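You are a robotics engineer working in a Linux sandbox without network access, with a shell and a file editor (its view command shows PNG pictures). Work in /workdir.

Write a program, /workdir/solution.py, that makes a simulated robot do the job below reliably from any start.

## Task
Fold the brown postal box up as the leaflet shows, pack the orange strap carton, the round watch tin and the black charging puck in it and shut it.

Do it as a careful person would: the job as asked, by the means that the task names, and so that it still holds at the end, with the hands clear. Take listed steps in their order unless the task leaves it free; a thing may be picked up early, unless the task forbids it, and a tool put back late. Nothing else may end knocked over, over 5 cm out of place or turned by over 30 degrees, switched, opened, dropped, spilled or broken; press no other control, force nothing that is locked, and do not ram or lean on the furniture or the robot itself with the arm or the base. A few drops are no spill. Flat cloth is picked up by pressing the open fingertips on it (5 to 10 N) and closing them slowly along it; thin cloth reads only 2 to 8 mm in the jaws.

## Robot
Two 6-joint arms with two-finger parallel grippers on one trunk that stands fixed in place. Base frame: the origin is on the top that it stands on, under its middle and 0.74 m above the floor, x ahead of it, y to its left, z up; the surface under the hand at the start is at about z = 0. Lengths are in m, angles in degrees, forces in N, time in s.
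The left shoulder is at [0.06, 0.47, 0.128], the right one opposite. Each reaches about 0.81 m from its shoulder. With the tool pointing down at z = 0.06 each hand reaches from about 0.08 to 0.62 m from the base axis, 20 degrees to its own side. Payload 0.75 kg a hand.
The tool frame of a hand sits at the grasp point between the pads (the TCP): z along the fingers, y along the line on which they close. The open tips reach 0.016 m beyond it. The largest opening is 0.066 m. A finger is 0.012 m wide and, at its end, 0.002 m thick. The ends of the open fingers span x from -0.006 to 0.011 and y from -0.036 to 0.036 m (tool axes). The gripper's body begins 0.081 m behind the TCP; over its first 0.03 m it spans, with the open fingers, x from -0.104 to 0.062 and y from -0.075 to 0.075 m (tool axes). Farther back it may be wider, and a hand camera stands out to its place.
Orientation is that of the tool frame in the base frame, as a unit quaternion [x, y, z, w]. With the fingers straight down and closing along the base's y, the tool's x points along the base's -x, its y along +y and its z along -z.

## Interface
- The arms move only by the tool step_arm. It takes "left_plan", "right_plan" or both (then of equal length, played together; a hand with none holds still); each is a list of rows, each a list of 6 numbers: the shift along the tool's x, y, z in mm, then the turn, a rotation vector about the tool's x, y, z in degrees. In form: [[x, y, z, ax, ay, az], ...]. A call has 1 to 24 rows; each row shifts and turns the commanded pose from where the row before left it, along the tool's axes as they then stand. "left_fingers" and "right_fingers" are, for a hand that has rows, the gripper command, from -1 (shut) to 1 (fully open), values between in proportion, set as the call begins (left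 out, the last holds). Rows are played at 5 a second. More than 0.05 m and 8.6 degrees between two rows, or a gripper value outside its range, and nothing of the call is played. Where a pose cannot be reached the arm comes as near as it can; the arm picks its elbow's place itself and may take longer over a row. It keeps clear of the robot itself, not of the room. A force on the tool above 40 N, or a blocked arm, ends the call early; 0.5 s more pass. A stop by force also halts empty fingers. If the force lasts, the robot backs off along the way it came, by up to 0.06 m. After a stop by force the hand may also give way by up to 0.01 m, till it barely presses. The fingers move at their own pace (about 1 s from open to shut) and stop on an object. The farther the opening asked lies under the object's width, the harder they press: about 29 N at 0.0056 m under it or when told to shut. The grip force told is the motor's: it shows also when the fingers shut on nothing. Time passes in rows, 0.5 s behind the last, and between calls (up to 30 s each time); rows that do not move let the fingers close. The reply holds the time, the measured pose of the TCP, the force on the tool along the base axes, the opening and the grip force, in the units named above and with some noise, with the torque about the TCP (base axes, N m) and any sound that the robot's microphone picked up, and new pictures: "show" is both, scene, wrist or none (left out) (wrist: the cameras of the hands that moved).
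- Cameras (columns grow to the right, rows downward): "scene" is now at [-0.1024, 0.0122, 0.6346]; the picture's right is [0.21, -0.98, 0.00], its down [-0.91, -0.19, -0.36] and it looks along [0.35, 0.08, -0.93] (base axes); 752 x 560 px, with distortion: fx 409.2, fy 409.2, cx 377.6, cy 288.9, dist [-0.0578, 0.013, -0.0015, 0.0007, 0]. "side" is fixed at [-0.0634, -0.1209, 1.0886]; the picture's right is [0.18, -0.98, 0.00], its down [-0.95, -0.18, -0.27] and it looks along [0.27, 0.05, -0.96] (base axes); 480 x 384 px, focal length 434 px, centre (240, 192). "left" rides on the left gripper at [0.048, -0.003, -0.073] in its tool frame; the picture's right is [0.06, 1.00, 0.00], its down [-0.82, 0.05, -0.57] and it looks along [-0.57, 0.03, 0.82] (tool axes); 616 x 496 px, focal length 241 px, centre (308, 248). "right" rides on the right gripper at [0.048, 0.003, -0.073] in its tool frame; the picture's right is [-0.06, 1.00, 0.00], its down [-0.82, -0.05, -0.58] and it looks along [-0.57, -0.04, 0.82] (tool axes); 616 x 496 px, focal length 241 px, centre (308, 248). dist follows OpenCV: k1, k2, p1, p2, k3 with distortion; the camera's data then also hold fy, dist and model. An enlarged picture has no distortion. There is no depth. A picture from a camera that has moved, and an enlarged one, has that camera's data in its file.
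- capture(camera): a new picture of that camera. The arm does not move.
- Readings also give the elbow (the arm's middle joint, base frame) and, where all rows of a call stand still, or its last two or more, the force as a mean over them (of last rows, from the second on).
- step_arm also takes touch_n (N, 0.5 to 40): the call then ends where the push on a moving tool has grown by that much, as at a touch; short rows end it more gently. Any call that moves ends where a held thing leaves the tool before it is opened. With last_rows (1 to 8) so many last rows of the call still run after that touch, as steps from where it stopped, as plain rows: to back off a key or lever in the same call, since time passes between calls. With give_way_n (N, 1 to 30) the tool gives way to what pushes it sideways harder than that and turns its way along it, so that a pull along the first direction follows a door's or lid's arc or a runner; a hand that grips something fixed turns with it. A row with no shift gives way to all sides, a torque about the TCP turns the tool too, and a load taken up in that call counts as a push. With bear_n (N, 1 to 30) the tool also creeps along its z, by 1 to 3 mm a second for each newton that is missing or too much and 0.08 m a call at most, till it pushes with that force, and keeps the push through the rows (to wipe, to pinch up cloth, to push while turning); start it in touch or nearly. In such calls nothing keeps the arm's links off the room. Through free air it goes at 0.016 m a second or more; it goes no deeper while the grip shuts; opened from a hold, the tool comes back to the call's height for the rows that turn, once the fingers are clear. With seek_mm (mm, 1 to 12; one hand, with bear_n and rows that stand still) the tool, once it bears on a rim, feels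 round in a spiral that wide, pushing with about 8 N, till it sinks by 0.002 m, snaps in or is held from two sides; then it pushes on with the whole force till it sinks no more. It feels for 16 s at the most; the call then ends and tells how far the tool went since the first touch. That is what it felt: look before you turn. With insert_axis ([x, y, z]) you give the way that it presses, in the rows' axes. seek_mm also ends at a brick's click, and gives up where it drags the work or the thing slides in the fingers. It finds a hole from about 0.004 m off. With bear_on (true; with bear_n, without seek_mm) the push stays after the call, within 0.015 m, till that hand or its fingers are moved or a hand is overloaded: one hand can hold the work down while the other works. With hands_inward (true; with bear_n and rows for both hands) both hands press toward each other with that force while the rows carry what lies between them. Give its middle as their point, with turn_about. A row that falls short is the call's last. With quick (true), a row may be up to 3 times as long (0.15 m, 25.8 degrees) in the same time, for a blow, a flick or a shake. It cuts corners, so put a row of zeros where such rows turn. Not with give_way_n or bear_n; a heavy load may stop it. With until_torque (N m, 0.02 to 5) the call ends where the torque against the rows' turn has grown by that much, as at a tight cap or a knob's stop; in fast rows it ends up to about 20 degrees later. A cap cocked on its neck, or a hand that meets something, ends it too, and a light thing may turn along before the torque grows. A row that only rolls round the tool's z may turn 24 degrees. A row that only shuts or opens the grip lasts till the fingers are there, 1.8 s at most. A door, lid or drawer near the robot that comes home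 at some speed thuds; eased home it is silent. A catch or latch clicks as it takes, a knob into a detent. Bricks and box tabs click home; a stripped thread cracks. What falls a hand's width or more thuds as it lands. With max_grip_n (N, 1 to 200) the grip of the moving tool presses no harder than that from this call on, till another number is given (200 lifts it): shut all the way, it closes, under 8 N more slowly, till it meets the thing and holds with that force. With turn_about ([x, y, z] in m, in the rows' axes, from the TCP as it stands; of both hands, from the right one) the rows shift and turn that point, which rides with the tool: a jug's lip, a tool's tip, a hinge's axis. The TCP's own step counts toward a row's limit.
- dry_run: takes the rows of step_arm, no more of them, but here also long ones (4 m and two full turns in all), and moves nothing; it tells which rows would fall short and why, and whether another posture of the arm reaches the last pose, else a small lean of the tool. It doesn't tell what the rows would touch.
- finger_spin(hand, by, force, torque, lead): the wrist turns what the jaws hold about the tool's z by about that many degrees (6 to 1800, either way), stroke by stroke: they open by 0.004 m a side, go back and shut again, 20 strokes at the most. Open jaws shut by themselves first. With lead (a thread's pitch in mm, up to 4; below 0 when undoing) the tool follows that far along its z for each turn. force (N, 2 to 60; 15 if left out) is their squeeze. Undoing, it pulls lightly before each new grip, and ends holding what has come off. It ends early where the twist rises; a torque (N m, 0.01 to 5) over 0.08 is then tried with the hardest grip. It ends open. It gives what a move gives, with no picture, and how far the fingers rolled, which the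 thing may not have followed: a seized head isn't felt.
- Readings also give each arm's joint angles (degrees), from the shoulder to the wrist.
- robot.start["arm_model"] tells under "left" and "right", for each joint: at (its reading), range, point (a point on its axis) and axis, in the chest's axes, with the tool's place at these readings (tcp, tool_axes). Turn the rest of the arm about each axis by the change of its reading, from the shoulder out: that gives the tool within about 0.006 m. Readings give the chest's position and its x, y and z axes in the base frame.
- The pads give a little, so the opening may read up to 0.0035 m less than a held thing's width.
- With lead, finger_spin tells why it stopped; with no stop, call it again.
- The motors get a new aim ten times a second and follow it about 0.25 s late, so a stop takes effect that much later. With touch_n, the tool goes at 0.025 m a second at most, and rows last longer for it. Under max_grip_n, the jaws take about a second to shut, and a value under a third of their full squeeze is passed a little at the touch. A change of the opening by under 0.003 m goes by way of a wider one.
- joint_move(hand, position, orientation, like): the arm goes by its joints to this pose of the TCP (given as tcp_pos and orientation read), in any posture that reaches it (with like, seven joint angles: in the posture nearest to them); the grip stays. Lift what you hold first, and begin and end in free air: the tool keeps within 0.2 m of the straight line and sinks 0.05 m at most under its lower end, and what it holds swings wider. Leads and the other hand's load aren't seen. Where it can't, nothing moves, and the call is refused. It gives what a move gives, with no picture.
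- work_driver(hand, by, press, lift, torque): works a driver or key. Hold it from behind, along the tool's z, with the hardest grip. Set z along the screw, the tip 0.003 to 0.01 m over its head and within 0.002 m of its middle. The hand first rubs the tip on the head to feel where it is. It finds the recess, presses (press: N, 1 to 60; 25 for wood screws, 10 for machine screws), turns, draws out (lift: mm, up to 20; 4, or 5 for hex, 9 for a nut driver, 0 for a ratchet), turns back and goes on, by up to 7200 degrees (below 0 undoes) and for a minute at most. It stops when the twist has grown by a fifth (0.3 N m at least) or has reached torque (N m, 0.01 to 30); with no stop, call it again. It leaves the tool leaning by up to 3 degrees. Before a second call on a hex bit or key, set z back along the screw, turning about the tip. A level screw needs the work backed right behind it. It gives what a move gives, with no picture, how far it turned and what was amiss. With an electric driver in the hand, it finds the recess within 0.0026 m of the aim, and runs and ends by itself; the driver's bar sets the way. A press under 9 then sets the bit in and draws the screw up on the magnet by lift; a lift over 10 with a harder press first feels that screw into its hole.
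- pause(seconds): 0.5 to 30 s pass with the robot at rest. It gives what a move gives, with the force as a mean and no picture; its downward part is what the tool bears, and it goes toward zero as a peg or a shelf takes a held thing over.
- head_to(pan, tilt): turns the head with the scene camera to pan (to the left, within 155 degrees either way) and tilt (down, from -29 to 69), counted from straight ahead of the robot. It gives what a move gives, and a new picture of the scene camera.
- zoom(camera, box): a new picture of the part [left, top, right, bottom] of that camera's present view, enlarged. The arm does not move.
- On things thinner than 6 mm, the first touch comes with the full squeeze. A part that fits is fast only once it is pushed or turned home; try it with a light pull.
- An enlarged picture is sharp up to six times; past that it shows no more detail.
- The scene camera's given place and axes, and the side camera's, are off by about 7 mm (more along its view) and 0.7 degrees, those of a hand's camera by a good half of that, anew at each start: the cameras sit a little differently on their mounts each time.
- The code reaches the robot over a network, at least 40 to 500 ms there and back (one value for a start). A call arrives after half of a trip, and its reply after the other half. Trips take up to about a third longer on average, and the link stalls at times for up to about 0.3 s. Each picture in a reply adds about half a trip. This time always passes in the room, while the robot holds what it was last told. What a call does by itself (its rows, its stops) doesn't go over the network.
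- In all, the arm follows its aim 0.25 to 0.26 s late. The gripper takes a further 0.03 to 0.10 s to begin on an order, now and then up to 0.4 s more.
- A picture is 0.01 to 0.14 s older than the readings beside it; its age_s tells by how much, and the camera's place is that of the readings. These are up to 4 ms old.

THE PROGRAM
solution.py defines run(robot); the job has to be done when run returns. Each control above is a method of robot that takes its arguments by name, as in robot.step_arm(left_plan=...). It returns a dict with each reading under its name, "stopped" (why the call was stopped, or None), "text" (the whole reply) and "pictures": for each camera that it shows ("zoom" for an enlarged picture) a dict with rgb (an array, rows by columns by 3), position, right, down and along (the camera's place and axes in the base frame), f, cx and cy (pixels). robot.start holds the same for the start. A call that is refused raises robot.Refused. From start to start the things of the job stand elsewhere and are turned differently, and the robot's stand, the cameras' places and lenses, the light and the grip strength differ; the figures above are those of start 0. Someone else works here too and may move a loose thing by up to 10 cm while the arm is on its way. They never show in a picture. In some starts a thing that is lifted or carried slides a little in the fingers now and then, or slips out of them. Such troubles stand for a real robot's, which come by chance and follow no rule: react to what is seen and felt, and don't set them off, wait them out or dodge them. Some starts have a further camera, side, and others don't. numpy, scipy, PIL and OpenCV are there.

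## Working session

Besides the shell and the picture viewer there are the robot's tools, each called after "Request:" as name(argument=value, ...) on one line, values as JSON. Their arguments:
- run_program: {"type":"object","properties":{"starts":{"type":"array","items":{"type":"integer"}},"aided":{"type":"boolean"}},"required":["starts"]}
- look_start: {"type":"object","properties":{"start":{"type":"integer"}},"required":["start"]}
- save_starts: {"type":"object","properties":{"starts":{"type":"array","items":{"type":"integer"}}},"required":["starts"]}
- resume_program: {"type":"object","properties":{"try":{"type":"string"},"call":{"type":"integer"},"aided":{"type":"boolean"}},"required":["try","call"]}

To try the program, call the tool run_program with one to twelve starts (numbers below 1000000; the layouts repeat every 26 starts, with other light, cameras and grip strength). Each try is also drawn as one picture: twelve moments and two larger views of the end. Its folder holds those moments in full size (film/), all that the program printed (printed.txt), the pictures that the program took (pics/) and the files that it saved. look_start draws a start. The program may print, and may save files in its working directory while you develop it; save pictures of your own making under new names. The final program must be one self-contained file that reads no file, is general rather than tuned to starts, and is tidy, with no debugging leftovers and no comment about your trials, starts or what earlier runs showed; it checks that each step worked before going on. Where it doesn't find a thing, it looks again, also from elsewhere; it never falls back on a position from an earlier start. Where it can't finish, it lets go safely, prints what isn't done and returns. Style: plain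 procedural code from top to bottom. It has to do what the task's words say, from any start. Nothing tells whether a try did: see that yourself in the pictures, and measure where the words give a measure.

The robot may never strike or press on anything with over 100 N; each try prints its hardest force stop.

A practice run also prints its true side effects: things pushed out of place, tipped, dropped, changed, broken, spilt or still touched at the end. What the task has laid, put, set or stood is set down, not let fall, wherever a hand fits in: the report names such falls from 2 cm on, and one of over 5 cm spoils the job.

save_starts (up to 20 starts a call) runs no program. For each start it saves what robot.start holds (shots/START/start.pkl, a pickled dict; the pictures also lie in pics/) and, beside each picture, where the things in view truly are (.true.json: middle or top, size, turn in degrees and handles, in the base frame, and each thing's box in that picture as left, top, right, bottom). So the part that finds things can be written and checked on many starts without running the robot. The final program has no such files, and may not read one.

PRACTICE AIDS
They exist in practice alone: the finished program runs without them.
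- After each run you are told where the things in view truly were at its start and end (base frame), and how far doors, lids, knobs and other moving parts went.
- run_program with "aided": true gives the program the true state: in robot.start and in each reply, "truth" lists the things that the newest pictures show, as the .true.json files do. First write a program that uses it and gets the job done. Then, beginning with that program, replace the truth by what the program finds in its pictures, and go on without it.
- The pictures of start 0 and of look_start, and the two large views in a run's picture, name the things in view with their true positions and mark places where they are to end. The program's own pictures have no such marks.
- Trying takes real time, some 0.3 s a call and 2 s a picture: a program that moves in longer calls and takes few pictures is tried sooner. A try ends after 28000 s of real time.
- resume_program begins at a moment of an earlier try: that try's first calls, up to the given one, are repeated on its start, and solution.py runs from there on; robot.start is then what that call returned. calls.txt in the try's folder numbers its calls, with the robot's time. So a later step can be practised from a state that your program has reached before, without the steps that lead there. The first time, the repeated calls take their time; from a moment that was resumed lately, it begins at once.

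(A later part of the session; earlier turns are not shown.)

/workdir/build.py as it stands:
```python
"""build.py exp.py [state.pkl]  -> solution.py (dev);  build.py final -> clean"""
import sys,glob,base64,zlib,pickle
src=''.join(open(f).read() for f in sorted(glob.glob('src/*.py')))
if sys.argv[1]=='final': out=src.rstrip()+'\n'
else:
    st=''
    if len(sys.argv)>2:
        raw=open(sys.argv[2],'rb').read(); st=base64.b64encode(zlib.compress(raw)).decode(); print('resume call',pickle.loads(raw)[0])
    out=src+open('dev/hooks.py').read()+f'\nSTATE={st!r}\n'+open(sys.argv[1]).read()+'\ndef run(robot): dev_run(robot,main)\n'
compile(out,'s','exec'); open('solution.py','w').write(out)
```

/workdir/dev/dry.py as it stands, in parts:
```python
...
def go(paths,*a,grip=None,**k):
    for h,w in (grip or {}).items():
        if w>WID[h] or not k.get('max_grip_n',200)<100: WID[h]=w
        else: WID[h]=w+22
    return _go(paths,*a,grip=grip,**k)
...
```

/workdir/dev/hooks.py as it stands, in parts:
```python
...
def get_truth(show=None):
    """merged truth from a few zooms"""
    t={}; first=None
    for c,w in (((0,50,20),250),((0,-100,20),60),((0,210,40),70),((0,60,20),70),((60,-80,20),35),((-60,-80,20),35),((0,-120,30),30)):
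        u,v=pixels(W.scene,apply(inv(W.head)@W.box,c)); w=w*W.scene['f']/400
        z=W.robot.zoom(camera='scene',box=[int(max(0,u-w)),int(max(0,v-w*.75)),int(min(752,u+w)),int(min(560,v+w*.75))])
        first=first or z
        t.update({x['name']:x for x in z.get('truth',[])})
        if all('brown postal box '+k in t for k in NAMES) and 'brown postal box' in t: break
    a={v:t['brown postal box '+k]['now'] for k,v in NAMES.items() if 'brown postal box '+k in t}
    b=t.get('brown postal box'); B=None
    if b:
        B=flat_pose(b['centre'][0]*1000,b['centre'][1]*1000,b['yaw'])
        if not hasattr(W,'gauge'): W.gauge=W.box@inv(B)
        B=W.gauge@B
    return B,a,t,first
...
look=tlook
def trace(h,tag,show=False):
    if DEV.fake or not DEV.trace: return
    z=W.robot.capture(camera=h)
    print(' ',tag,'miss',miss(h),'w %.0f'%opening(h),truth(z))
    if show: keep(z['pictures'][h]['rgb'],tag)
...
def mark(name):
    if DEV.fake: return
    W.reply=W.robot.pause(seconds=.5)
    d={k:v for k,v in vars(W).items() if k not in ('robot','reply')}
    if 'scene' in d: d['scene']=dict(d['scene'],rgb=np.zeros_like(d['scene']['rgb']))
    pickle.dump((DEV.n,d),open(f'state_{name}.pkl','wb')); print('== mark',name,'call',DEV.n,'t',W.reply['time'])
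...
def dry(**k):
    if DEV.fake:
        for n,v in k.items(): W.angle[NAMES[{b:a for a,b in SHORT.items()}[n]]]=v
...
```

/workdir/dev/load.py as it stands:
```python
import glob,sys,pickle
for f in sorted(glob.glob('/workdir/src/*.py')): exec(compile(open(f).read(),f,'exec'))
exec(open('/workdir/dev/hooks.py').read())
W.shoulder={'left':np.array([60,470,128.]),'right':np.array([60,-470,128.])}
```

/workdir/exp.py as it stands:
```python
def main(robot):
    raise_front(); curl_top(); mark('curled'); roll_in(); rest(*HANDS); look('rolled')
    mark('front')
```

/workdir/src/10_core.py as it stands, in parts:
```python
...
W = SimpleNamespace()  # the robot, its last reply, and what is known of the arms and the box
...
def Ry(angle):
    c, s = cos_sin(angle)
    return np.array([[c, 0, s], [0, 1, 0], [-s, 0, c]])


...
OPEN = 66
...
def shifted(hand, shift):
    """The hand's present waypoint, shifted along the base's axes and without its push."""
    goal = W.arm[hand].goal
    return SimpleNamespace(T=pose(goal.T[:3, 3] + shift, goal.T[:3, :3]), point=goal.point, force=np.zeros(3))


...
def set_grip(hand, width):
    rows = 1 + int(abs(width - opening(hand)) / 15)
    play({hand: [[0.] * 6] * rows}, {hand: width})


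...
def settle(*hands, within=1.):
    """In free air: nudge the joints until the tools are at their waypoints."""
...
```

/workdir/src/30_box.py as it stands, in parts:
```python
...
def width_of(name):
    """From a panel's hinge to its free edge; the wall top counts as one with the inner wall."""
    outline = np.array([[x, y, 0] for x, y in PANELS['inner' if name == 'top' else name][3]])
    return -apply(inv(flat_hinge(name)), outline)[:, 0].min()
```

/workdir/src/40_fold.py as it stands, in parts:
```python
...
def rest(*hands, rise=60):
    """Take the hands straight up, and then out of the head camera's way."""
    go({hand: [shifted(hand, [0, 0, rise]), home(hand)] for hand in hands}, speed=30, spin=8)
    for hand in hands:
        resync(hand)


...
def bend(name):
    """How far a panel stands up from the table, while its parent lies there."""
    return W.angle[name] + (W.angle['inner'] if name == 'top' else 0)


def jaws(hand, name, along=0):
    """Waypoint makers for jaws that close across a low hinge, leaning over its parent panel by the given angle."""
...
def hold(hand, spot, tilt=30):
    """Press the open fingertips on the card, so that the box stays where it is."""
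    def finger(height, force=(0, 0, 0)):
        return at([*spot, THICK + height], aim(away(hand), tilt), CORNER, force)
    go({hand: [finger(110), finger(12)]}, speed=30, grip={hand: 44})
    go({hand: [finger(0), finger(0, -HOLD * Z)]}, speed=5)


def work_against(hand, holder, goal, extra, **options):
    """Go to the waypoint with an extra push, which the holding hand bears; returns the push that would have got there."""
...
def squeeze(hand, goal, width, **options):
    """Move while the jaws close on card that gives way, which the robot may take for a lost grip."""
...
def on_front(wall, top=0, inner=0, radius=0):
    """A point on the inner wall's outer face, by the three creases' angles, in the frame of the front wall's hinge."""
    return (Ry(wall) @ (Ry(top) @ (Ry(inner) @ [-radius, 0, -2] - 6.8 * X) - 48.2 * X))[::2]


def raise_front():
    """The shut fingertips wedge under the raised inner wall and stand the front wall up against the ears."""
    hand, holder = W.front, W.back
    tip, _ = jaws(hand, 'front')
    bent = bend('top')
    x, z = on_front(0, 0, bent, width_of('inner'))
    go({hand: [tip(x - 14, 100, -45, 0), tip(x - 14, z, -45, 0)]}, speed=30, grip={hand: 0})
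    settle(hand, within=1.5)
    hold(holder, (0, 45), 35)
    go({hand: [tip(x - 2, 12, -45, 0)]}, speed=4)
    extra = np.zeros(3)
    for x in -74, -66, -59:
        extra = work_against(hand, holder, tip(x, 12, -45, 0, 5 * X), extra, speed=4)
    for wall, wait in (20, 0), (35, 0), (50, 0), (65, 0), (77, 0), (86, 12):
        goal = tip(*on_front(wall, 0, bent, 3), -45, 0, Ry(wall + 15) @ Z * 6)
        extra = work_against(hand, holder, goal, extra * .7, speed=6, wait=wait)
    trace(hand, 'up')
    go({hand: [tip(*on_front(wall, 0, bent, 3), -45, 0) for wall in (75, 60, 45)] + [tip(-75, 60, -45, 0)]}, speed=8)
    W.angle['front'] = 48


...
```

Request:
resume_program(try="033_start0", call=240, aided=true)

```text
start 0: the program ran to its end; ended at 518 s after 80 calls; force stops 0; side effects: none; picture: runs/039_start0/film.png
truly, at the start (base frame, m): brown postal box middle [0.195, -0.045, 0.002], turned 164.0 degrees; orange strap carton middle [0.11, 0.253, 0.013], turned 111.0 degrees; brown postal box inside top [0.195, -0.047, 0.003], turned 164.0 degrees; round watch tin middle [0.038, 0.229, 0.014], turned 108.0 degrees; black charging puck middle [0.179, 0.275, 0.013], turned 108.0 degrees; brown postal box left lid wing middle [0.239, -0.254, 0.002], turned to 0.0 degrees (shut 90.0, open 0.0); goods tray middle [0.11, 0.253, 0.006], turned 108.0 degrees; brown postal box lid flap middle [0.12, -0.307, 0.002], turned to 0.0 degrees (shut 90.0, open 0.0); brown postal box left back ear middle [0.275, -0.167, 0.002], turned to 0.0 degrees (shut 90.0, open 0.0); brown postal box inner wall middle [0.236, 0.099, 0.002], turned to 0.0 degrees (shut 90.0, open 0.0); brown postal box lid middle [0.144, -0.224, 0.002], turned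 to 0.0 degrees (shut 90.0, open 0.0); brown postal box wall top middle [0.229, 0.073, 0.002], turned to -0.0 degrees (shut 90.0, open 0.0); brown postal box front wall middle [0.221, 0.047, 0.002], turned to -0.0 degrees (shut 90.0, open 0.0); brown postal box left front ear middle [0.328, 0.018, 0.002], turned to -0.0 degrees (shut 90.0, open 0.0); brown postal box right front ear middle [0.116, 0.079, 0.002], turned to -0.0 degrees (shut 90.0, open 0.0); postal box leaflet middle [0.464, -0.016, 0.133], turned -83.0 degrees
truly, at the end (base frame, m): brown postal box middle [0.181, -0.106, 0.002], turned 178.0 degrees; orange strap carton middle [0.11, 0.253, 0.013], turned 111.0 degrees; brown postal box inside top [0.181, -0.108, 0.003], turned 178.0 degrees; round watch tin middle [0.038, 0.229, 0.014], turned 108.0 degrees; black charging puck middle [0.179, 0.275, 0.013], turned 108.0 degrees; brown postal box lid flap middle [0.17, -0.378, 0.002], turned to 0.5 degrees (shut 90.0, open 0.0); brown postal box left lid wing middle [0.273, -0.299, 0.002], turned to 0.8 degrees (shut 90.0, open 0.0); brown postal box lid middle [0.173, -0.292, 0.002], turned to -0.0 degrees (shut 90.0, open 0.0); brown postal box left back ear middle [0.267, -0.205, 0.025], turned to -0.9 degrees (shut 90.0, open 0.0); goods tray middle [0.11, 0.253, 0.006], turned 108.0 degrees; brown postal box right lid wing middle [0.073, -0.291, 0.002], turned to 0.4 degrees (shut 90.0, open 0.0); brown postal box back wall middle [0.177, -0.202, 0.002], turned to 0.0 degrees (shut 90.0, open 0.0); brown postal box right back ear middle [0.086, -0.197, 0.025], turned to -1.0 degrees (shut 90.0, open 0.0); brown postal box left side middle [0.271, -0.11, 0.025], turned to 81.0 degrees (shut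 90.0, open 0.0); brown postal box right side middle [0.09, -0.102, 0.025], turned to 80.5 degrees (shut 90.0, open 0.0); brown postal box left front ear middle [0.245, -0.038, 0.03], turned to 85.8 degrees (shut 90.0, open 0.0)
truly, parts that move: brown postal box left lid wing turns from 90 (shut) to 0 (open) degrees: 0 at the start, 0 to 0.9 on the way, 0.8 at the end; brown postal box lid flap turns from 90 (shut) to 0 (open) degrees: 0 at the start, 0 to 0.5 on the way, 0.5 at the end; brown postal box left back ear turns from 90 (shut) to 0 (open) degrees: 0 at the start, -0.9 to 0 on the way, -0.9 at the end; brown postal box inner wall turns from 90 (shut) to 0 (open) degrees: 0 at the start, 0 to 111.8 on the way, 65.4 at the end; brown postal box lid turns from 90 (shut) to 0 (open) degrees: 0 at the start, -0.1 to 1.2 on the way, -0 at the end; brown postal box wall top turns from 90 (shut) to 0 (open) degrees: -0 at the start, -0 to 74.2 on the way, 41.2 at the end; brown postal box front wall turns from 90 (shut) to 0 (open) degrees: -0 at the start, -0.1 to 90.4 on the way, 55.6 at the end; brown postal box left front ear turns from 90 (shut) to 0 (open) degrees: -0 at the start, -0 to 101.8 on the way, 85.8 at the end
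  up miss [-0.8  0.9  0.3] w 0 dbox 0,0,-0 L=80 R=80 Lf=88 Rf=88 Rb=-1 F=85 T=4 I=41
  astride miss [0.8 2.5 0.2] w 46 dbox 2,5,-0 Lf=86 Rf=86 Rb=-1 F=44 T=1 I=38
  clamped miss [1.8 4.4 2.5] w 2 dbox 2,5,-0 TILT 2 z0.005 Lf=86 Rf=86 Rb=-1 F=42 I=10 lid=1
  lean-28 [-0.3  3.9  3.2] miss [ 2.5  2.1 -2.4] w 4 dbox 3,4,-0 TILT 1 z0.002 Lf=86 Rf=86 Rb=-1 F=39 T=14 I=18
  lean-14 [-0.4  6.5  5.3] miss [ 2.7  3.5 -1.9] w 5 dbox 3,4,-0 Lf=86 Rf=86 Rb=-1 F=36 T=29 I=21
  lean0 [0.1 4.8 5. ] miss [ 2.5 -0.4 -2.5] w 3 dbox 3,4,-0 Lf=86 Rf=86 Rb=-1 F=26 T=50 I=22
  lean14 [0.4 3.9 3.8] miss [ 2.6  1.4 -0.3] w 4 dbox 3,4,-0 Lf=86 Rf=86 Rb=-1 F=22 T=57 I=33
  lean27 [0.3 5.1 3.2] miss [ 2.3  3.5 -0.2] w 4 dbox 3,4,-0 Lf=86 Rf=86 Rb=-1 F=15 T=74 I=35
  curled miss [0.  1.8 0.3] w 31 dbox 8,10,-0 Lf=86 Rf=86 Rb=-1 F=29 T=40 I=24
== mark curled call 280 t 468.4
  F42 [0.1 3.2 0.8] miss [2.8 4.4 2.3] w 54 dbox 8,10,-0 L=80 R=80 Lf=86 Rf=86 Rb=-1 F=37 T=40 I=29
  F58 [0.4 2.1 1.4] miss [ 1.8 -0.9 -2.5] w 53 dbox 8,10,-0 L=80 R=80 Lf=86 Rf=86 Rb=-1 F=46 T=47 I=35
  F72 [0.5 1.4 2.2] miss [ 1.6 -1.  -3.4] w 53 dbox 8,10,-0 L=80 R=80 Lf=86 Rf=86 Rb=-1 F=57 T=56 I=41
  F84 [ 0.9 -0.5  0.6] miss [ 1.4 -0.9  1.1] w 53 dbox 8,10,-0 L=80 R=81 Lf=100 Rf=98 Rb=-1 F=70 T=58 I=43
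  F88 [ 0.9 -0.8 -0.6] miss [1.4 0.7 2.2] w 54 dbox 8,10,-0 L=92 R=92 Lf=102 Rf=100 Rb=-1 F=76 T=66 I=52
  w39 miss [ 0.5  0.8 11.5] w 40 dbox 7,5,1 L=92 R=92 Lf=102 Rf=100 Rb=-1 F=81 T=55 I=65
  w30 miss [ 0.4  5.8 12.1] w 31 dbox 7,6,1 L=92 R=84 Lf=101 Rf=92 Rb=-1 F=90 T=38 I=93
  w21 miss [0.3 1.3 5.9] w 21 dbox 7,3,-0 L=87 R=87 Lf=90 Rf=90 Rb=-1 F=89 T=56 I=107
the arm was stopped in row 5 (left hand): the held thing left the tool; the commanded pose is now the measured one
  w13 miss [ 1.1 -0.8  1.5] w 17 dbox 8,0,-0 TILT 2 z0.005 L=88 R=88 Lf=90 Rf=90 Rb=-1 F=89 T=66 I=104 B=1
  squeeze miss [0.6 2.  1.3] w 8 dbox 8,1,-0 TILT 1 z0.004 L=88 R=88 Lf=90 Rf=90 Rb=-1 F=90 T=68 I=112
  open miss [-0.3  5.5 12.6] w 56 dbox 8,6,-0 L=81 R=81 Lf=86 Rf=86 Rb=-1 F=56 T=41 I=65
LOOK rolled 515.5 box 176,-104,178 moved 7,8,-0 L=81 R=80 Lf=86 
== mark front call 320 t 517.6
```

```bash
cd /workdir
python3 - <<'E'
s=open('src/40_fold.py').read()
i=s.index('def raise_front')
s=s[:i]+'''def lift_off(hand):
    """Ease a hand's push first, so that it leaves the card where it is."""
    go({hand: [shifted(hand, [0, 0, 0]), shifted(hand, [0, 0, 6])]}, speed=3)
    rest(hand)


def raise_front():
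    """The shut fingertips wedge under the raised inner wall and stand the front wall up against the ears."""
    hand, holder = W.front, W.back
    tip, _ = jaws(hand, 'front')
    bent = bend('top')
    x, z = on_front(0, 0, bent, width_of('inner'))
    go({hand: [tip(x - 14, 100, -45, 0), tip(x - 14, z, -45, 0)]}, speed=30, grip={hand: 0})
    settle(hand, within=1.5)
    hold(holder, (0, 45), 35)
    go({hand: [tip(x - 2, 12, -45, 0)]}, speed=4)
    extra = np.zeros(3)
    for x in -74, -66, -59:
        extra = work_against(hand, holder, tip(x, 12, -45, 0, 5 * X), extra, speed=4)
    for wall, wait in (20, 0), (35, 0), (50, 0), (65, 0), (77, 0), (86, 12):
        goal = tip(*on_front(wall, 0, bent, 3), -45, 0, Ry(wall + 15) @ Z * 6)
        extra = work_against(hand, holder, goal, extra * .7, speed=6, wait=wait)
    go({hand: [tip(*on_front(wall, 0, bent, 3), -45, 0) for wall in (75, 60, 45)] + [tip(-75, 60, -45, 0)]}, speed=8)
    lift_off(holder)
    rest(hand)


def curl_top():
    """The jaws clamp the inner wall and its crease straight, and turn it far over about the front wall's top."""
    hand = W.front
    tip, _ = jaws(hand, 'front')

    def clamp(wall, lean, aside=0, back=-4, press=0):
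        x, _, z = Ry(lean) @ [aside, 0, back] - Ry(wall) @ X * 48.2
        return tip(x, z, lean, 0, -press * Z)
    wall = W.angle['front']
    lean = max(wall - 90, -44)
    go({hand: [tip(-100, 140, lean + 10, 0), clamp(wall, lean + 10, 14, 70)]}, speed=25, grip={hand: 46})
    settle(hand, within=1.5)
    go({hand: [clamp(wall, lean + 10, 14)]}, speed=12)
    trace(hand, 'astride', True)
    go({hand: [clamp(wall, lean)]}, speed=4, grip={hand: 0}, wait=3)
    trace(hand, 'clamped', True)
    for wall, lean, back, press in (42, -26, -3, 7), (33, -8, -1, 9), (22, 10, 1, 9), (10, 27, 3, 10), (1, 41, 4, 14):
        go({hand: [clamp(wall, lean, 0, back, press)]}, spin=4, wait=20 * (wall == 1))
        trace(hand, 'lean%d' % lean, lean == 41)
    go({hand: [clamp(4, 0, 0, 3, 3)]}, spin=5)
    set_grip(hand, 30)
    go({hand: [clamp(4, -5, 0, 70)]}, speed=12)
    rest(hand)


def roll_in():
    """One finger pushes the inner wall over the ears; then the jaws go astride and squeeze it till its tabs click."""
    hand, holder = W.front, W.back
    tip, _ = jaws(hand, 'front')
    wall, top, inner = (W.angle[name] for name in ('front', 'top', 'inner'))
    x, z = on_front(wall, top, inner, 12)
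    go({hand: [tip(x - 30, 100, -45, 0), tip(x - 12, z, -45, 0)]}, speed=30, grip={hand: 0})
    settle(hand, within=1.5)
    hold(holder, (0, 45), 35)
    extra = np.zeros(3)
    for wall in np.arange(wall, 80, 13):
        goal = tip(*on_front(wall, top + wall / 10, inner + wall / 15, 12), -45, 0, Ry(wall + 55) @ Z * 8)
        extra = work_against(hand, holder, goal, extra * .7, speed=5)
        trace(hand, 'F%d %s' % (wall, extra))
    for x, z, lean, width in (14, 52, -32, 0), (26, 50, -15, 14), (35, 48, 4, 32), (41, 46, 12, 52), (41, 36, 4, 50):
        extra = work_against(hand, holder, tip(x, z, lean, width, 2 * X - 7 * Z), extra * .7, speed=6, grip={hand: width})
        trace(hand, 'x%d %s' % (x, extra), x == 41)
    lift_off(holder)
    for x, z, width in (36, 27, 39), (30, 20, 30), (22, 14, 21), (15, 11, 13):
        squeeze(hand, tip(x, z, 0, width + 1, -10 * Z), width, speed=4, wait=3)
        trace(hand, 'w%d' % (width), width < 22)
    squeeze(hand, tip(8.3, 8, 0, 10, -6 * Z), 0, wait=20)
    trace(hand, 'squeeze', True)
    mark('squeezed')
    go({hand: [tip(8.3, 10, 0, 10)]}, grip={hand: 56}, wait=4)
    trace(hand, 'open', True)
    rest(hand)
'''
open('src/40_fold.py','w').write(s)
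open('exp.py','w').write('''def main(robot):
    raise_front(); dry(F=46); look('up'); mark('up'); curl_top(); dry(F=5,T=60,I=20); look('curled'); mark('curled'); roll_in(); look('rolled')
    mark('front')
''')
s=open('dev/hooks.py').read()
s=s.replace("((0,-120,30),30)):","((0,-120,30),30),((0,-125,5),25),((0,-100,40),25),((0,-70,50),25),((0,-135,25),45)):")
open('dev/hooks.py','w').write(s)
E
python3 dev/dry.py runs/033_start0/state_inner.pkl; python3 build.py exp.py runs/033_start0/state_inner.pkl
```

```text
l raise_front:180 < main:2 {'jump': -14} [-60, 6, 137, -100, 20, 34]
r rest:14 < lift_off:171 < raise_front:191 {'jump': -21} [23, -32, 116, -2, 96, -20]
l curl_top:209 < main:2 {'jump': -16} [-67, 15, 122, -82, 15, 10]
l curl_top:212 < main:2 {'lim': -2, 'jump': -20} [-78, 72, 18, 11, 128, -71]
l curl_top:214 < main:2 {'jump': -18, 'card': 3} [-73, 29, 88, -1, 61, -71]
l roll_in:226 < main:2 {'jump': -14} [-64, 12, 130, -99, 17, 30]
l work_against:123 < roll_in:235 < main:2 {'jump': -21, 'hands': 3} [-76, 42, 58, 0, 81, -74]
r work_against:123 < roll_in:235 < main:2 {'hands': 1} [61, 2, 142, 73, 16, -95]
r lift_off:170 < roll_in:237 < main:2 {'hands': 7} [61, 0, 142, 68, 16, -90]
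r rest:14 < lift_off:171 < roll_in:237 {'jump': -21, 'hands': 16} [23, -32, 116, -2, 96, -20]
time 131.20000000000005
resume call 240
```

```bash
cd /workdir && python3 - <<'E'
s=open('src/40_fold.py').read()
s=s.replace("(10, 27, 3, 10), (1, 41, 4, 14)","(10, 25, 3, 10), (1, 37, 4, 14)").replace("lean == 41","lean == 37")
s=s.replace("(26, 50, -15, 14), (35, 48, 4, 32), (41, 46, 12, 52), (41, 36, 4, 50):","(26, 50, -15, 14), (35, 48, 0, 28):")
s=s.replace("""x == 41)
    lift_off(holder)
""","""x == 35)
    lift_off(holder)
    for x, z, lean, width in (39, 47, 8, 40), (41, 45, 10, 52), (41, 36, 3, 50):
        go({hand: [tip(x, z, lean, width, -7 * Z)]}, speed=5, grip={hand: width})
        trace(hand, 'x%d' % x, z == 36)
""").replace("""    hold(holder, (0, 45), 35)
    extra = np.zeros(3)
    for wall in np""","""    hold(holder, (0, 50), 38)
    extra = np.zeros(3)
    for wall in np""")
open('src/40_fold.py','w').write(s)
E
python3 dev/dry.py runs/033_start0/state_inner.pkl; python3 build.py exp.py runs/033_start0/state_inner.pkl
```

```text
l raise_front:180 < main:2 {'jump': -14} [-60, 6, 137, -100, 20, 34]
r rest:14 < lift_off:171 < raise_front:191 {'jump': -21} [23, -32, 116, -2, 96, -20]
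l curl_top:209 < main:2 {'jump': -16} [-67, 15, 122, -82, 15, 10]
l curl_top:212 < main:2 {'jump': -20} [-77, 63, 34, 8, 117, -73]
l curl_top:214 < main:2 {'card': 3} [-73, 29, 88, -1, 61, -71]
l roll_in:226 < main:2 {'jump': -14} [-64, 12, 130, -99, 17, 30]
r hold:114 < roll_in:228 < main:2 {'jump': -14} [59, -1, 145, 80, 17, -103]
l work_against:123 < roll_in:235 < main:2 {'jump': -21} [-76, 40, 62, -1, 77, -73]
r rest:14 < lift_off:171 < roll_in:237 {'jump': -24} [23, -32, 116, -2, 96, -20]
time 131.60000000000005
resume call 240
```

Request:
resume_program(try="033_start0", call=240, aided=true)

```text
start 0: the program ran to its end; ended at 547 s after 124 calls; force stops 0; side effects: none; picture: runs/040_start0/film.png
truly, at the start (base frame, m): brown postal box middle [0.195, -0.045, 0.002], turned 164.0 degrees; orange strap carton middle [0.11, 0.253, 0.013], turned 111.0 degrees; brown postal box inside top [0.195, -0.047, 0.003], turned 164.0 degrees; round watch tin middle [0.038, 0.229, 0.014], turned 108.0 degrees; black charging puck middle [0.179, 0.275, 0.013], turned 108.0 degrees; brown postal box left lid wing middle [0.239, -0.254, 0.002], turned to 0.0 degrees (shut 90.0, open 0.0); goods tray middle [0.11, 0.253, 0.006], turned 108.0 degrees; brown postal box lid flap middle [0.12, -0.307, 0.002], turned to 0.0 degrees (shut 90.0, open 0.0); brown postal box left back ear middle [0.275, -0.167, 0.002], turned to 0.0 degrees (shut 90.0, open 0.0); brown postal box inner wall middle [0.236, 0.099, 0.002], turned to 0.0 degrees (shut 90.0, open 0.0); brown postal box lid middle [0.144, -0.224, 0.002], turned to 0.0 degrees (shut 90.0, open 0.0); brown postal box wall top middle [0.229, 0.073, 0.002], turned to -0.0 degrees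 (shut 90.0, open 0.0); brown postal box front wall middle [0.221, 0.047, 0.002], turned to -0.0 degrees (shut 90.0, open 0.0); brown postal box left front ear middle [0.328, 0.018, 0.002], turned to -0.0 degrees (shut 90.0, open 0.0); brown postal box right front ear middle [0.116, 0.079, 0.002], turned to -0.0 degrees (shut 90.0, open 0.0); postal box leaflet middle [0.464, -0.016, 0.133], turned -83.0 degrees
truly, at the end (base frame, m): brown postal box middle [0.187, -0.261, 0.002], turned 175.0 degrees; orange strap carton middle [0.11, 0.253, 0.013], turned 111.0 degrees; brown postal box inside top [0.187, -0.263, 0.003], turned 175.0 degrees; round watch tin middle [0.038, 0.229, 0.014], turned 108.0 degrees; black charging puck middle [0.179, 0.275, 0.013], turned 108.0 degrees; brown postal box left back ear middle [0.272, -0.363, 0.025], turned to -0.9 degrees (shut 90.0, open 0.0); brown postal box left lid wing middle [0.272, -0.457, 0.002], turned to 0.7 degrees (shut 90.0, open 0.0); brown postal box back wall middle [0.18, -0.356, 0.002], turned to 0.0 degrees (shut 90.0, open 0.0); brown postal box lid middle [0.173, -0.447, 0.002], turned to -0.0 degrees (shut 90.0, open 0.0); brown postal box left side middle [0.279, -0.268, 0.025], turned to 76.5 degrees (shut 90.0, open 0.0); brown postal box right back ear middle [0.089, -0.349, 0.025], turned to 1.5 degrees (shut 90.0, open 0.0); brown postal box lid flap middle [0.166, -0.532, 0.002], turned to 0.5 degrees (shut 90.0, open 0.0); brown postal box right lid wing middle [0.073, -0.442, 0.002], turned to 0.4 degrees (shut 90.0, open 0.0); brown postal box left front ear middle [0.257, -0.194, 0.032], turned to 81.9 degrees (shut 90.0, open 0.0); brown postal box right side middle [0.096, -0.254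, 0.025], turned to 76.9 degrees (shut 90.0, open 0.0); brown postal box inner wall middle [0.195, -0.16, 0.066], turned to 53.4 degrees (shut 90.0, open 0.0)
truly, parts that move: brown postal box left lid wing turns from 90 (shut) to 0 (open) degrees: 0 at the start, 0 to 0.8 on the way, 0.7 at the end; brown postal box lid flap turns from 90 (shut) to 0 (open) degrees: 0 at the start, 0 to 0.5 on the way, 0.5 at the end; brown postal box left back ear turns from 90 (shut) to 0 (open) degrees: 0 at the start, -0.9 to 0 on the way, -0.9 at the end; brown postal box inner wall turns from 90 (shut) to 0 (open) degrees: 0 at the start, 0 to 91 on the way, 53.4 at the end; brown postal box lid turns from 90 (shut) to 0 (open) degrees: 0 at the start, -0.1 to 0 on the way, -0 at the end; brown postal box wall top turns from 90 (shut) to 0 (open) degrees: -0 at the start, -0.7 to 10.7 on the way, 1.5 at the end; brown postal box front wall turns from 90 (shut) to 0 (open) degrees: -0 at the start, -0.1 to 100.2 on the way, 61.4 at the end; brown postal box left front ear turns from 90 (shut) to 0 (open) degrees: -0 at the start, -0 to 129.9 on the way, 81.9 at the end
lamped miss [0.7 1.9 3.1] w 0 dbox -2,27,-0 L=80 R=80 Lf=85 Rf=86 F=41 T=1 I=38
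  lean-26 miss [ 1.  -7.6 -9.5] w 0 dbox -2,27,-0 L=80 R=80 Lf=85 Rf=86 F=41 T=1 I=38
  lean-8 miss [-0.2 -7.1 -9.2] w 0 dbox -2,27,-0 L=80 R=80 Lf=85 Rf=86 F=41 T=1 I=38
  lean10 miss [-0.2 -4.5 -8. ] w 0 dbox -1,37,-0 L=80 R=80 Lf=85 Rf=86 F=44 T=2 I=38
  lean25 miss [-0.2 -2.1 -7.2] w 0 dbox -4,77,1 L=80 R=80 Lf=85 Rf=86 F=30 T=1 I=38
  lean37 miss [-0.9 -1.6 -4.3] w 0 dbox -5,106,1 L=80 R=80 Lf=85 Rf=86 F=19 I=33
LOOK curled 482.9 box 185,-197,179 moved -5,102,1 L=80 R=80 Lf=85 
== mark curled call 305 t 485.6
  F0 [ 0.   4.2 -2.3] miss [ 3.1  8.8 12.4] w 0 dbox 0,0,-0 L=80 R=80 Lf=85 Rf=86 Rb=-1 F=32 I=32
  F13 [-0.4  8.  -0.5] miss [3.  5.7 4.9] w 0 dbox 0,0,-0 L=80 R=80 Lf=85 Rf=86 Rb=-1 F=32 I=32
  F26 [-0.5  8.  -0.2] miss [1.2 3.  3.2] w 0 dbox 0,0,-0 L=80 R=80 Lf=85 Rf=86 Rb=-1 F=34 I=32
  F39 [ 0.   5.8 -0.4] miss [2.3 1.  1.1] w 0 dbox 0,0,-0 L=80 R=80 Lf=85 Rf=86 Rb=-1 F=44 I=32
  F52 [0.1 4.1 0.9] miss [ 1.5 -1.4 -4.2] w 0 dbox 0,0,-0 L=80 R=80 Lf=85 Rf=86 Rb=-1 F=54 I=33
  F65 [0.  3.9 2.1] miss [ 1.4 -0.8 -4.1] w 0 dbox 0,0,-0 L=80 R=80 Lf=85 Rf=86 Rb=-1 F=69 I=34
  F78 [0.2 2.6 2.4] miss [ 1.8 -1.2 -3.9] w 0 dbox 0,0,-0 L=79 R=80 Lf=88 Rf=88 Rb=-1 F=82 T=2 I=36
  x14 [ 0.9 -1.  -0.8] miss [1.3 0.5 5.4] w 0 dbox 0,0,-0 L=72 R=77 Lf=130 Rf=145 Rb=-1 F=99 T=11 I=50
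  x26 [ 0.7  0.4 -3.1] miss [ 1.5  4.6 10.9] w 14 dbox 0,0,-0 L=69 R=74 Lf=128 Rf=140 Rb=-1 F=100 T=10 I=53
  x35 [ 6.6 -8.  -8. ] miss [  0.8 -28.3  14.7] w 28 dbox 0,0,-0 L=74 R=73 Lf=80 Rf=86 Rb=-1 F=62 T=11 I=86
  x39 miss [ 12.6 -65.8 -22.7] w 40 dbox 2,43,2 L=77 R=79 Lf=80 Rf=74 F=40 T=2 I=57
  x41 miss [ 12.  -68.2 -24.5] w 52 dbox 2,44,2 L=77 R=78 Lf=80 Rf=75 F=45 T=2 I=53
  x41 miss [ 10.  -46.7 -28.3] w 50 dbox 1,54,1 L=77 R=77 Lf=80 Rf=77 F=50 T=2 I=55
  w39 miss [  6.9 -32.3 -17.1] w 39 dbox 1,55,-0 L=77 R=77 Lf=80 Rf=78 F=52 T=2 I=55
  w30 miss [  5.9 -29.6 -14.1] w 30 dbox 1,55,-0 L=77 R=77 Lf=80 Rf=78 F=50 T=2 I=54
  w21 miss [  6.  -25.6 -14.8] w 21 dbox 1,55,-0 L=77 R=77 Lf=80 Rf=78 F=49 T=2 I=53
  w13 miss [  6.2 -22.2 -11.8] w 13 dbox 1,55,-0 L=77 R=77 Lf=80 Rf=78 F=49 T=2 I=53
  squeeze miss [  5.4 -16.2  -8.7] w 0 dbox 1,55,-0 L=77 R=77 Lf=80 Rf=78 F=49 T=2 I=53
== mark squeezed call 348 t 536.5
  open miss [  0.2 -13.2   1.3] w 56 dbox 1,62,-3 L=76 R=77 Lf=82 Rf=82 F=61 T=2 I=54
LOOK rolled 544.6 box 183,-259,175 moved 1,62,-4 L=76 R=77 Lf=82 I=53 
== mark front call 364 t 547.2
```

```bash
cd /workdir && python3 - <<'E'
s=open('src/40_fold.py').read()
s=s.replace("""    lift_off(holder)
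    rest(hand)


def curl_top""","""    lift_off(holder)
    rest(hand)
    W.angle['front'] = 43


def curl_top""")
s=s.replace("""    go({hand: [clamp(4, -5, 0, 70)]}, speed=12)
    rest(hand)
""","""    go({hand: [clamp(4, -5, 0, 70)]}, speed=12)
    rest(hand)
    W.angle.update(front=5, top=58, inner=20)
""")
open('src/40_fold.py','w').write(s)
s=open('dev/hooks.py').read()
s=s.replace(",((0,-125,5),25),((0,-100,40),25),((0,-70,50),25),((0,-135,25),45)):","):")
open('dev/hooks.py','w').write(s)
open('exp.py','w').write('''def main(robot):
    W.angle['front']=43
    curl_top(); look('curled'); mark('curled'); roll_in(); look('rolled')
    mark('front')
''')
E
grep "mark up\|LOOK up" runs/040_start0/printed.txt; python3 build.py exp.py runs/040_start0/state_up.pkl
```

```text
LOOK up 446.7 box 183,-95,178 moved 0,-1,-0 L=80 R=80 I=38 
== mark up call 272 t 449.4
resume call 272
```

Request:
resume_program(try="040_start0", call=272, aided=true)

```text
start 0: the program ran to its end; ended at 542 s after 82 calls; force stops 0; side effects: none; picture: runs/041_start0/film.png
truly, at the start (base frame, m): brown postal box middle [0.195, -0.045, 0.002], turned 164.0 degrees; orange strap carton middle [0.11, 0.253, 0.013], turned 111.0 degrees; brown postal box inside top [0.195, -0.047, 0.003], turned 164.0 degrees; round watch tin middle [0.038, 0.229, 0.014], turned 108.0 degrees; black charging puck middle [0.179, 0.275, 0.013], turned 108.0 degrees; brown postal box left lid wing middle [0.239, -0.254, 0.002], turned to 0.0 degrees (shut 90.0, open 0.0); goods tray middle [0.11, 0.253, 0.006], turned 108.0 degrees; brown postal box lid flap middle [0.12, -0.307, 0.002], turned to 0.0 degrees (shut 90.0, open 0.0); brown postal box left back ear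 middle [0.275, -0.167, 0.002], turned to 0.0 degrees (shut 90.0, open 0.0); brown postal box inner wall middle [0.236, 0.099, 0.002], turned to 0.0 degrees (shut 90.0, open 0.0); brown postal box lid middle [0.144, -0.224, 0.002], turned to 0.0 degrees (shut 90.0, open 0.0); brown postal box wall top middle [0.229, 0.073, 0.002], turned to -0.0 degrees (shut 90.0, open 0.0); brown postal box front wall middle [0.221, 0.047, 0.002], turned to -0.0 degrees (shut 90.0, open 0.0); brown postal box left front ear middle [0.328, 0.018, 0.002], turned to -0.0 degrees (shut 90.0, open 0.0); brown postal box right front ear middle [0.116, 0.079, 0.002], turned to -0.0 degrees (shut 90.0, open 0.0); postal box leaflet middle [0.464, -0.016, 0.133], turned -83.0 degrees
truly, at the end (base frame, m): brown postal box middle [0.186, -0.175, 0.002], turned 177.0 degrees; orange strap carton middle [0.11, 0.253, 0.013], turned 111.0 degrees; brown postal box inside top [0.186, -0.177, 0.003], turned 177.0 degrees; round watch tin middle [0.038, 0.229, 0.014], turned 108.0 degrees; black charging puck middle [0.179, 0.275, 0.013], turned 108.0 degrees; brown postal box left lid wing middle [0.278, -0.368, 0.002], turned to 0.7 degrees (shut 90.0, open 0.0); brown postal box lid middle [0.178, -0.361, 0.002], turned to 0.0 degrees (shut 90.0, open 0.0); brown postal box lid flap middle [0.174, -0.447, 0.002], turned to 0.5 degrees (shut 90.0, open 0.0); brown postal box left back ear middle [0.273, -0.274, 0.025], turned to -0.9 degrees (shut 90.0, open 0.0); brown postal box back wall middle [0.182, -0.27, 0.002], turned to 0.0 degrees (shut 90.0, open 0.0); brown postal box right lid wing middle [0.078, -0.359, 0.002], turned to 0.4 degrees (shut 90.0, open 0.0); brown postal box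 right back ear middle [0.091, -0.266, 0.025], turned to -1.0 degrees (shut 90.0, open 0.0); goods tray middle [0.11, 0.253, 0.006], turned 108.0 degrees; brown postal box left side middle [0.277, -0.179, 0.025], turned to 80.9 degrees (shut 90.0, open 0.0); brown postal box right side middle [0.096, -0.171, 0.025], turned to 80.5 degrees (shut 90.0, open 0.0); brown postal box left front ear middle [0.251, -0.107, 0.03], turned to 84.3 degrees (shut 90.0, open 0.0)
truly, parts that move: brown postal box left lid wing turns from 90 (shut) to 0 (open) degrees: 0 at the start, 0 to 0.8 on the way, 0.7 at the end; brown postal box lid flap turns from 90 (shut) to 0 (open) degrees: 0 at the start, 0 to 0.5 on the way, 0.5 at the end; brown postal box left back ear turns from 90 (shut) to 0 (open) degrees: 0 at the start, -0.9 to 0 on the way, -0.9 at the end; brown postal box inner wall turns from 90 (shut) to 0 (open) degrees: 0 at the start, 0 to 56.1 on the way, 21.9 at the end; brown postal box lid turns from 90 (shut) to 0 (open) degrees: 0 at the start, -0.2 to 0.1 on the way, 0 at the end; brown postal box wall top turns from 90 (shut) to 0 (open) degrees: -0 at the start, -0 to 102.3 on the way, 58.6 at the end; brown postal box front wall turns from 90 (shut) to 0 (open) degrees: -0 at the start, -0.1 to 84.8 on the way, 11.5 at the end; brown postal box left front ear turns from 90 (shut) to 0 (open) degrees: -0 at the start, -0 to 116.3 on the way, 84.3 at the end
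-0,1,-0 L=80 R=80 Lf=86 Rf=86 Rb=-1 F=44 I=9
  lean-26 miss [0.1 1.1 2.7] w 3 dbox 0,-1,-0 L=80 R=80 Lf=86 Rf=86 Rb=-1 F=46 T=13 I=12
  lean-8 miss [ 0.2 -1.  -0.8] w 4 dbox 0,-1,-0 L=80 R=80 Lf=86 Rf=86 Rb=-1 F=32 T=45 I=14
  lean10 miss [ 0.3 -1.4 -2.6] w 4 dbox 0,-1,-0 L=80 R=80 Lf=86 Rf=86 Rb=-1 F=19 T=79 I=11
  lean25 miss [-0.1 -1.3 -3.5] w 3 dbox 0,0,-0 TILT 1 z0.002 L=80 R=80 Lf=86 Rf=86 Rb=-1 F=6 T=96 I=20
  lean37 miss [-0.4 -0.5 -0.3] w 3 dbox -1,1,-0 TILT 1 z0.002 L=80 R=80 Lf=86 Rf=86 Rb=-1 T=102 I=32
LOOK curled 482.3 box 183,-102,178 moved -0,7,-0 L=80 R=80 Lf=86 
== mark curled call 301 t 484.5
  F5 [ 0.1  3.  -2.8] miss [ 1.3  8.1 10.4] w 0 dbox 0,-1,-0 L=80 R=80 Lf=86 Rf=86 Rb=-1 F=17 T=63 I=28
  F18 [-0.6  7.6 -0.7] miss [1.8 5.3 3.9] w 0 dbox 0,-1,-0 L=80 R=80 Lf=86 Rf=86 Rb=-1 F=23 T=63 I=28
  F31 [-0.8  8.   0.7] miss [1.  2.5 1.2] w 0 dbox 0,-1,-0 L=80 R=80 Lf=86 Rf=86 Rb=-1 F=31 T=63 I=28
  F44 [-0.2  5.3  0.4] miss [ 1.4  0.1 -0.2] w 0 dbox 0,-1,-0 L=80 R=80 Lf=86 Rf=86 Rb=-1 F=40 T=64 I=29
  F57 [0.2 3.  0.6] miss [ 1.6 -0.9 -1.9] w 0 dbox 0,-1,-0 L=80 R=80 Lf=86 Rf=86 Rb=-1 F=47 T=70 I=32
  F70 [ 0.8 -0.3 -0. ] miss [ 1.6 -1.7 -2. ] w 0 dbox 0,-1,-0 L=80 R=80 Lf=94 Rf=93 Rb=-1 F=54 T=73 I=34
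  x14 [ 1.2 -2.1 -1.2] miss [ 1.  -0.9  0.5] w 0 dbox 0,-1,-0 L=85 R=85 Lf=116 Rf=115 Rb=-1 F=71 T=73 I=33
  x26 [ 1.6 -4.2 -3.1] miss [ 1.1 -1.   3.1] w 14 dbox 0,-1,-0 L=90 R=90 Lf=113 Rf=111 Rb=-1 F=66 T=80 I=35
  x35 [ 1.  -1.7 -2.4] miss [1.1 2.4 1.9] w 28 dbox 0,-1,-0 L=90 R=90 Lf=98 Rf=97 Rb=-1 F=64 T=80 I=36
  x39 miss [ 1.1 -3.2 -3.6] w 41 dbox 0,-1,-0 L=89 R=89 Lf=86 Rf=86 Rb=-1 F=48 T=80 I=37
  x41 miss [ 0.1 -3.9 -7.4] w 52 dbox -1,2,-0 L=81 R=81 Lf=84 Rf=83 Rb=-1 F=33 T=79 I=38
  x41 miss [  0.7  -4.5 -12.2] w 50 dbox -0,33,-0 L=81 R=81 Lf=84 Rf=85 Rb=-1 F=13 T=62 I=32
  w39 miss [  2.6  -6.7 -19. ] w 39 dbox 1,41,-0 L=81 R=80 Lf=84 Rf=85 Rb=-1 F=17 T=59 I=30
  w30 miss [  2.5  -5.3 -12.7] w 30 dbox 0,43,-0 L=81 R=80 Lf=84 Rf=85 Rb=-1 F=16 T=59 I=30
  w21 miss [ 2.4 -1.8 -5.2] w 24 dbox 0,44,-0 L=81 R=80 Lf=84 Rf=85 Rb=-1 F=18 T=70 I=30
  w13 miss [ 2.2 -1.  -0.3] w 15 dbox -1,46,-0 L=81 R=80 Lf=84 Rf=84 Rb=-1 F=17 T=76 I=20
  squeeze miss [ 1.8 -1.2 -2. ] w 4 dbox -1,51,-0 L=81 R=80 Lf=84 Rf=84 Rb=-1 F=5 T=72 I=20
== mark squeezed call 342 t 532.8
  open miss [ 0.1 -1.   0.9] w 56 dbox -2,73,-1 L=81 R=80 Lf=84 Rf=84 F=12 T=59 I=22
LOOK rolled 540.2 box 181,-173,177 moved -0,71,-1 L=81 R=80 Lf=84 
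== mark front call 354 t 542.2
```

```bash
cd /workdir
python3 - <<'E'
s=open('src/40_fold.py').read()
i=s.index('def roll_in'); j=s.index("    for x, z, width in (36, 27, 39)")
s=s[:i]+'''def roll_in():
    """One finger stands the front wall up, the other turns the inner wall over the ears; both squeeze it till its tabs click."""
    hand, holder = W.front, W.back
    tip, _ = jaws(hand, 'front')
    go({hand: [tip(-80, 100, -45, -OPEN), tip(-72, 14, -45, -OPEN)]}, speed=30, grip={hand: OPEN})
    settle(hand, within=1.5)
    hold(holder, (0, 50), 38)
    go({hand: [tip(-58, 3, -45, -OPEN), tip(-46, 3, -45, -OPEN)]}, speed=4)
    extra = np.zeros(3)
    for wall in 8, 22, 38, 54, 68, 80, 88:
        x, _, z = Ry(wall) @ [-37, 0, -1.5]
        extra = work_against(hand, holder, tip(x, z, -45, -OPEN, Ry(max(wall, 45)) @ Z * 6), extra * .7, speed=4)
        trace(hand, 'F%d %s' % (wall, extra), wall == 88)
    for lean, width in (-32, 54), (-20, 46), (-9, 42):
        extra = work_against(hand, holder, tip(-2.5, 36, lean, -width, 4 * X - 4 * Z), extra * .7, spin=4, grip={hand: width})
        trace(hand, 'lean%d %s' % (lean, extra), lean == -9)
    lift_off(holder)
'''+s[j:]
s=s.replace("W.angle.update(front=5, top=58, inner=20)","W.angle.update(front=12, top=59, inner=22)")
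open('src/40_fold.py','w').write(s)
open('exp.py','w').write('''def main(robot):
    roll_in(); look('rolled')
    mark('front')
''')
E
python3 dev/dry.py runs/041_start0/state_curled.pkl; python3 build.py exp.py runs/041_start0/state_curled.pkl
```

```text
r hold:114 < roll_in:228 < main:2 {'jump': -14} [58, -2, 146, 80, 18, -104]
r rest:14 < lift_off:171 < roll_in:238 {'jump': -24} [23, -32, 116, -2, 96, -20]
time 56.19999999999999
resume call 301
```

Request:
resume_program(try="041_start0", call=301, aided=true)

```text
start 0: the program ran to its end; ended at 542 s after 50 calls; force stops 0; side effects: none; picture: runs/042_start0/film.png
truly, at the start (base frame, m): brown postal box middle [0.195, -0.045, 0.002], turned 164.0 degrees; orange strap carton middle [0.11, 0.253, 0.013], turned 111.0 degrees; brown postal box inside top [0.195, -0.047, 0.003], turned 164.0 degrees; round watch tin middle [0.038, 0.229, 0.014], turned 108.0 degrees; black charging puck middle [0.179, 0.275, 0.013], turned 108.0 degrees; brown postal box left lid wing middle [0.239, -0.254, 0.002], turned to 0.0 degrees (shut 90.0, open 0.0); goods tray middle [0.11, 0.253, 0.006], turned 108.0 degrees; brown postal box lid flap middle [0.12, -0.307, 0.002], turned to 0.0 degrees (shut 90.0, open 0.0); brown postal box left back ear middle [0.275, -0.167, 0.002], turned to 0.0 degrees (shut 90.0, open 0.0); brown postal box inner wall middle [0.236, 0.099, 0.002], turned to 0.0 degrees (shut 90.0, open 0.0); brown postal box lid middle [0.144, -0.224, 0.002], turned to 0.0 degrees (shut 90.0, open 0.0); brown postal box wall top middle [0.229, 0.073, 0.002], turned to -0.0 degrees (shut 90.0, open 0.0); brown postal box front wall middle [0.221, 0.047, 0.002], turned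 to -0.0 degrees (shut 90.0, open 0.0); brown postal box left front ear middle [0.328, 0.018, 0.002], turned to -0.0 degrees (shut 90.0, open 0.0); brown postal box right front ear middle [0.116, 0.079, 0.002], turned to -0.0 degrees (shut 90.0, open 0.0); postal box leaflet middle [0.464, -0.016, 0.133], turned -83.0 degrees
truly, at the end (base frame, m): brown postal box middle [0.187, -0.104, 0.002], turned 178.0 degrees; orange strap carton middle [0.11, 0.253, 0.013], turned 111.0 degrees; brown postal box inside top [0.187, -0.106, 0.003], turned 178.0 degrees; round watch tin middle [0.038, 0.229, 0.014], turned 108.0 degrees; black charging puck middle [0.179, 0.275, 0.013], turned 108.0 degrees; brown postal box lid flap middle [0.176, -0.376, 0.002], turned to 0.5 degrees (shut 90.0, open 0.0); brown postal box left lid wing middle [0.279, -0.297, 0.002], turned to 0.7 degrees (shut 90.0, open 0.0); brown postal box lid middle [0.179, -0.29, 0.002], turned to 0.1 degrees (shut 90.0, open 0.0); brown postal box left back ear middle [0.27, -0.202, 0.026], turned to -0.9 degrees (shut 90.0, open 0.0); brown postal box right lid wing middle [0.079, -0.289, 0.002], turned to 0.4 degrees (shut 90.0, open 0.0); goods tray middle [0.11, 0.253, 0.006], turned 108.0 degrees; brown postal box back wall middle [0.183, -0.2, 0.002], turned to -0.1 degrees (shut 90.0, open 0.0); brown postal box right back ear middle [0.095, -0.195, 0.026], turned to -1.0 degrees (shut 90.0, open 0.0); brown postal box left side middle [0.274, -0.107, 0.026], turned to 88.6 degrees (shut 90.0, open 0.0); brown postal box right side middle [0.1, -0.1, 0.026], turned to 88.6 degrees (shut 90.0, open 0.0); brown postal box wall top middle [0.189, -0.035, 0.05], turned to 77.3 degrees (shut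 90.0, open 0.0)
truly, parts that move: brown postal box left lid wing turns from 90 (shut) to 0 (open) degrees: 0 at the start, 0 to 0.8 on the way, 0.7 at the end; brown postal box lid flap turns from 90 (shut) to 0 (open) degrees: 0 at the start, 0 to 0.5 on the way, 0.5 at the end; brown postal box left back ear turns from 90 (shut) to 0 (open) degrees: 0 at the start, -0.9 to 0 on the way, -0.9 at the end; brown postal box inner wall turns from 90 (shut) to 0 (open) degrees: 0 at the start, 0 to 108.3 on the way, 101.6 at the end; brown postal box lid turns from 90 (shut) to 0 (open) degrees: 0 at the start, -0.1 to 0.1 on the way, 0.1 at the end; brown postal box wall top turns from 90 (shut) to 0 (open) degrees: -0 at the start, -0 to 102.3 on the way, 77.3 at the end; brown postal box front wall turns from 90 (shut) to 0 (open) degrees: -0 at the start, -0 to 91.1 on the way, 89.5 at the end; brown postal box left front ear turns from 90 (shut) to 0 (open) degrees: -0 at the start, -0 to 100 on the way, 89.6 at the end
  F8 [ 0.1  1.  -2.7] miss [0.2 5.3 7.7] w 66 dbox 0,0,-0 L=80 R=80 Lf=86 Rf=86 Rb=-1 F=27 T=56 I=22
  F22 [ 0.3  2.2 -2.9] miss [1.5 3.6 4.3] w 66 dbox 0,0,-0 L=80 R=80 Lf=86 Rf=86 Rb=-1 F=33 T=56 I=22
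  F38 [ 0.6  2.  -2.9] miss [1.6 2.  2.5] w 66 dbox 0,0,-0 L=80 R=80 Lf=86 Rf=86 Rb=-1 F=43 T=56 I=22
  F54 [ 1.   0.4 -3.5] miss [1.5 1.  2.2] w 66 dbox 0,0,-0 L=80 R=80 Lf=86 Rf=86 Rb=-1 F=57 T=56 I=22
  F68 [ 0.7  1.6 -2.3] miss [0.9 1.6 1.2] w 66 dbox 0,0,-0 L=80 R=80 Lf=86 Rf=86 Rb=-1 F=70 T=56 I=22
  F80 [ 0.8  0.6 -1.9] miss [ 1.  -0.1  0.1] w 66 dbox 0,0,-0 L=80 R=80 Lf=89 Rf=88 Rb=-1 F=80 T=55 I=22
  F88 [ 0.8 -0.3 -1.8] miss [ 0.8 -0.2  0. ] w 66 dbox 0,0,-0 L=80 R=80 Lf=98 Rf=97 Rb=-1 F=88 T=52 I=22
  lean-32 [0.2 0.4 0.2] miss [-0.9 -1.2 -2.9] w 54 dbox 0,0,-0 L=81 R=81 Lf=96 Rf=95 Rb=-1 F=87 T=50 I=33
  lean-20 [-0.3  1.9  1.2] miss [-0.5  1.2 -0.7] w 46 dbox 0,0,-0 L=84 R=84 Lf=100 Rf=99 Rb=-1 F=90 T=56 I=38
  lean-9 [-0.2  1.6 -0.5] miss [-0.4  1.9  3.5] w 42 dbox 0,0,-0 L=85 R=85 Lf=100 Rf=99 Rb=-1 F=91 T=55 I=45
  w39 miss [ 0.2 -5.6 -8.8] w 39 dbox 0,-6,-0 L=89 R=89 Lf=89 Rf=89 Rb=-1 F=87 T=88 I=51
  w30 miss [ 0.4 -4.4 -7.9] w 28 dbox 1,-2,-0 L=89 R=89 Lf=90 Rf=90 Rb=-1 F=88 T=90 I=64
  w21 miss [ 0.7 -1.4 -2.8] w 23 dbox 1,0,-0 L=90 R=90 Lf=90 Rf=90 Rb=-1 F=89 T=93 I=67
  w13 miss [0.4 0.4 0.4] w 17 dbox 1,1,-0 L=88 R=88 Lf=90 Rf=90 Rb=-1 F=89 T=79 I=89
  squeeze miss [0.5 1.3 2.7] w 8 dbox 1,1,-0 L=88 R=88 Lf=90 Rf=90 Rb=-1 F=90 T=72 I=108
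== mark squeezed call 339 t 533.0
  open miss [-0.9 -0.7  3.5] w 56 dbox 1,0,-0 L=89 R=89 Lf=90 Rf=90 Rb=-1 F=90 T=77 I=102
LOOK rolled 540.3 box 182,-102,178 moved 1,0,-0 L=89 R=89 T=77 
== mark front call 351 t 542.4
```

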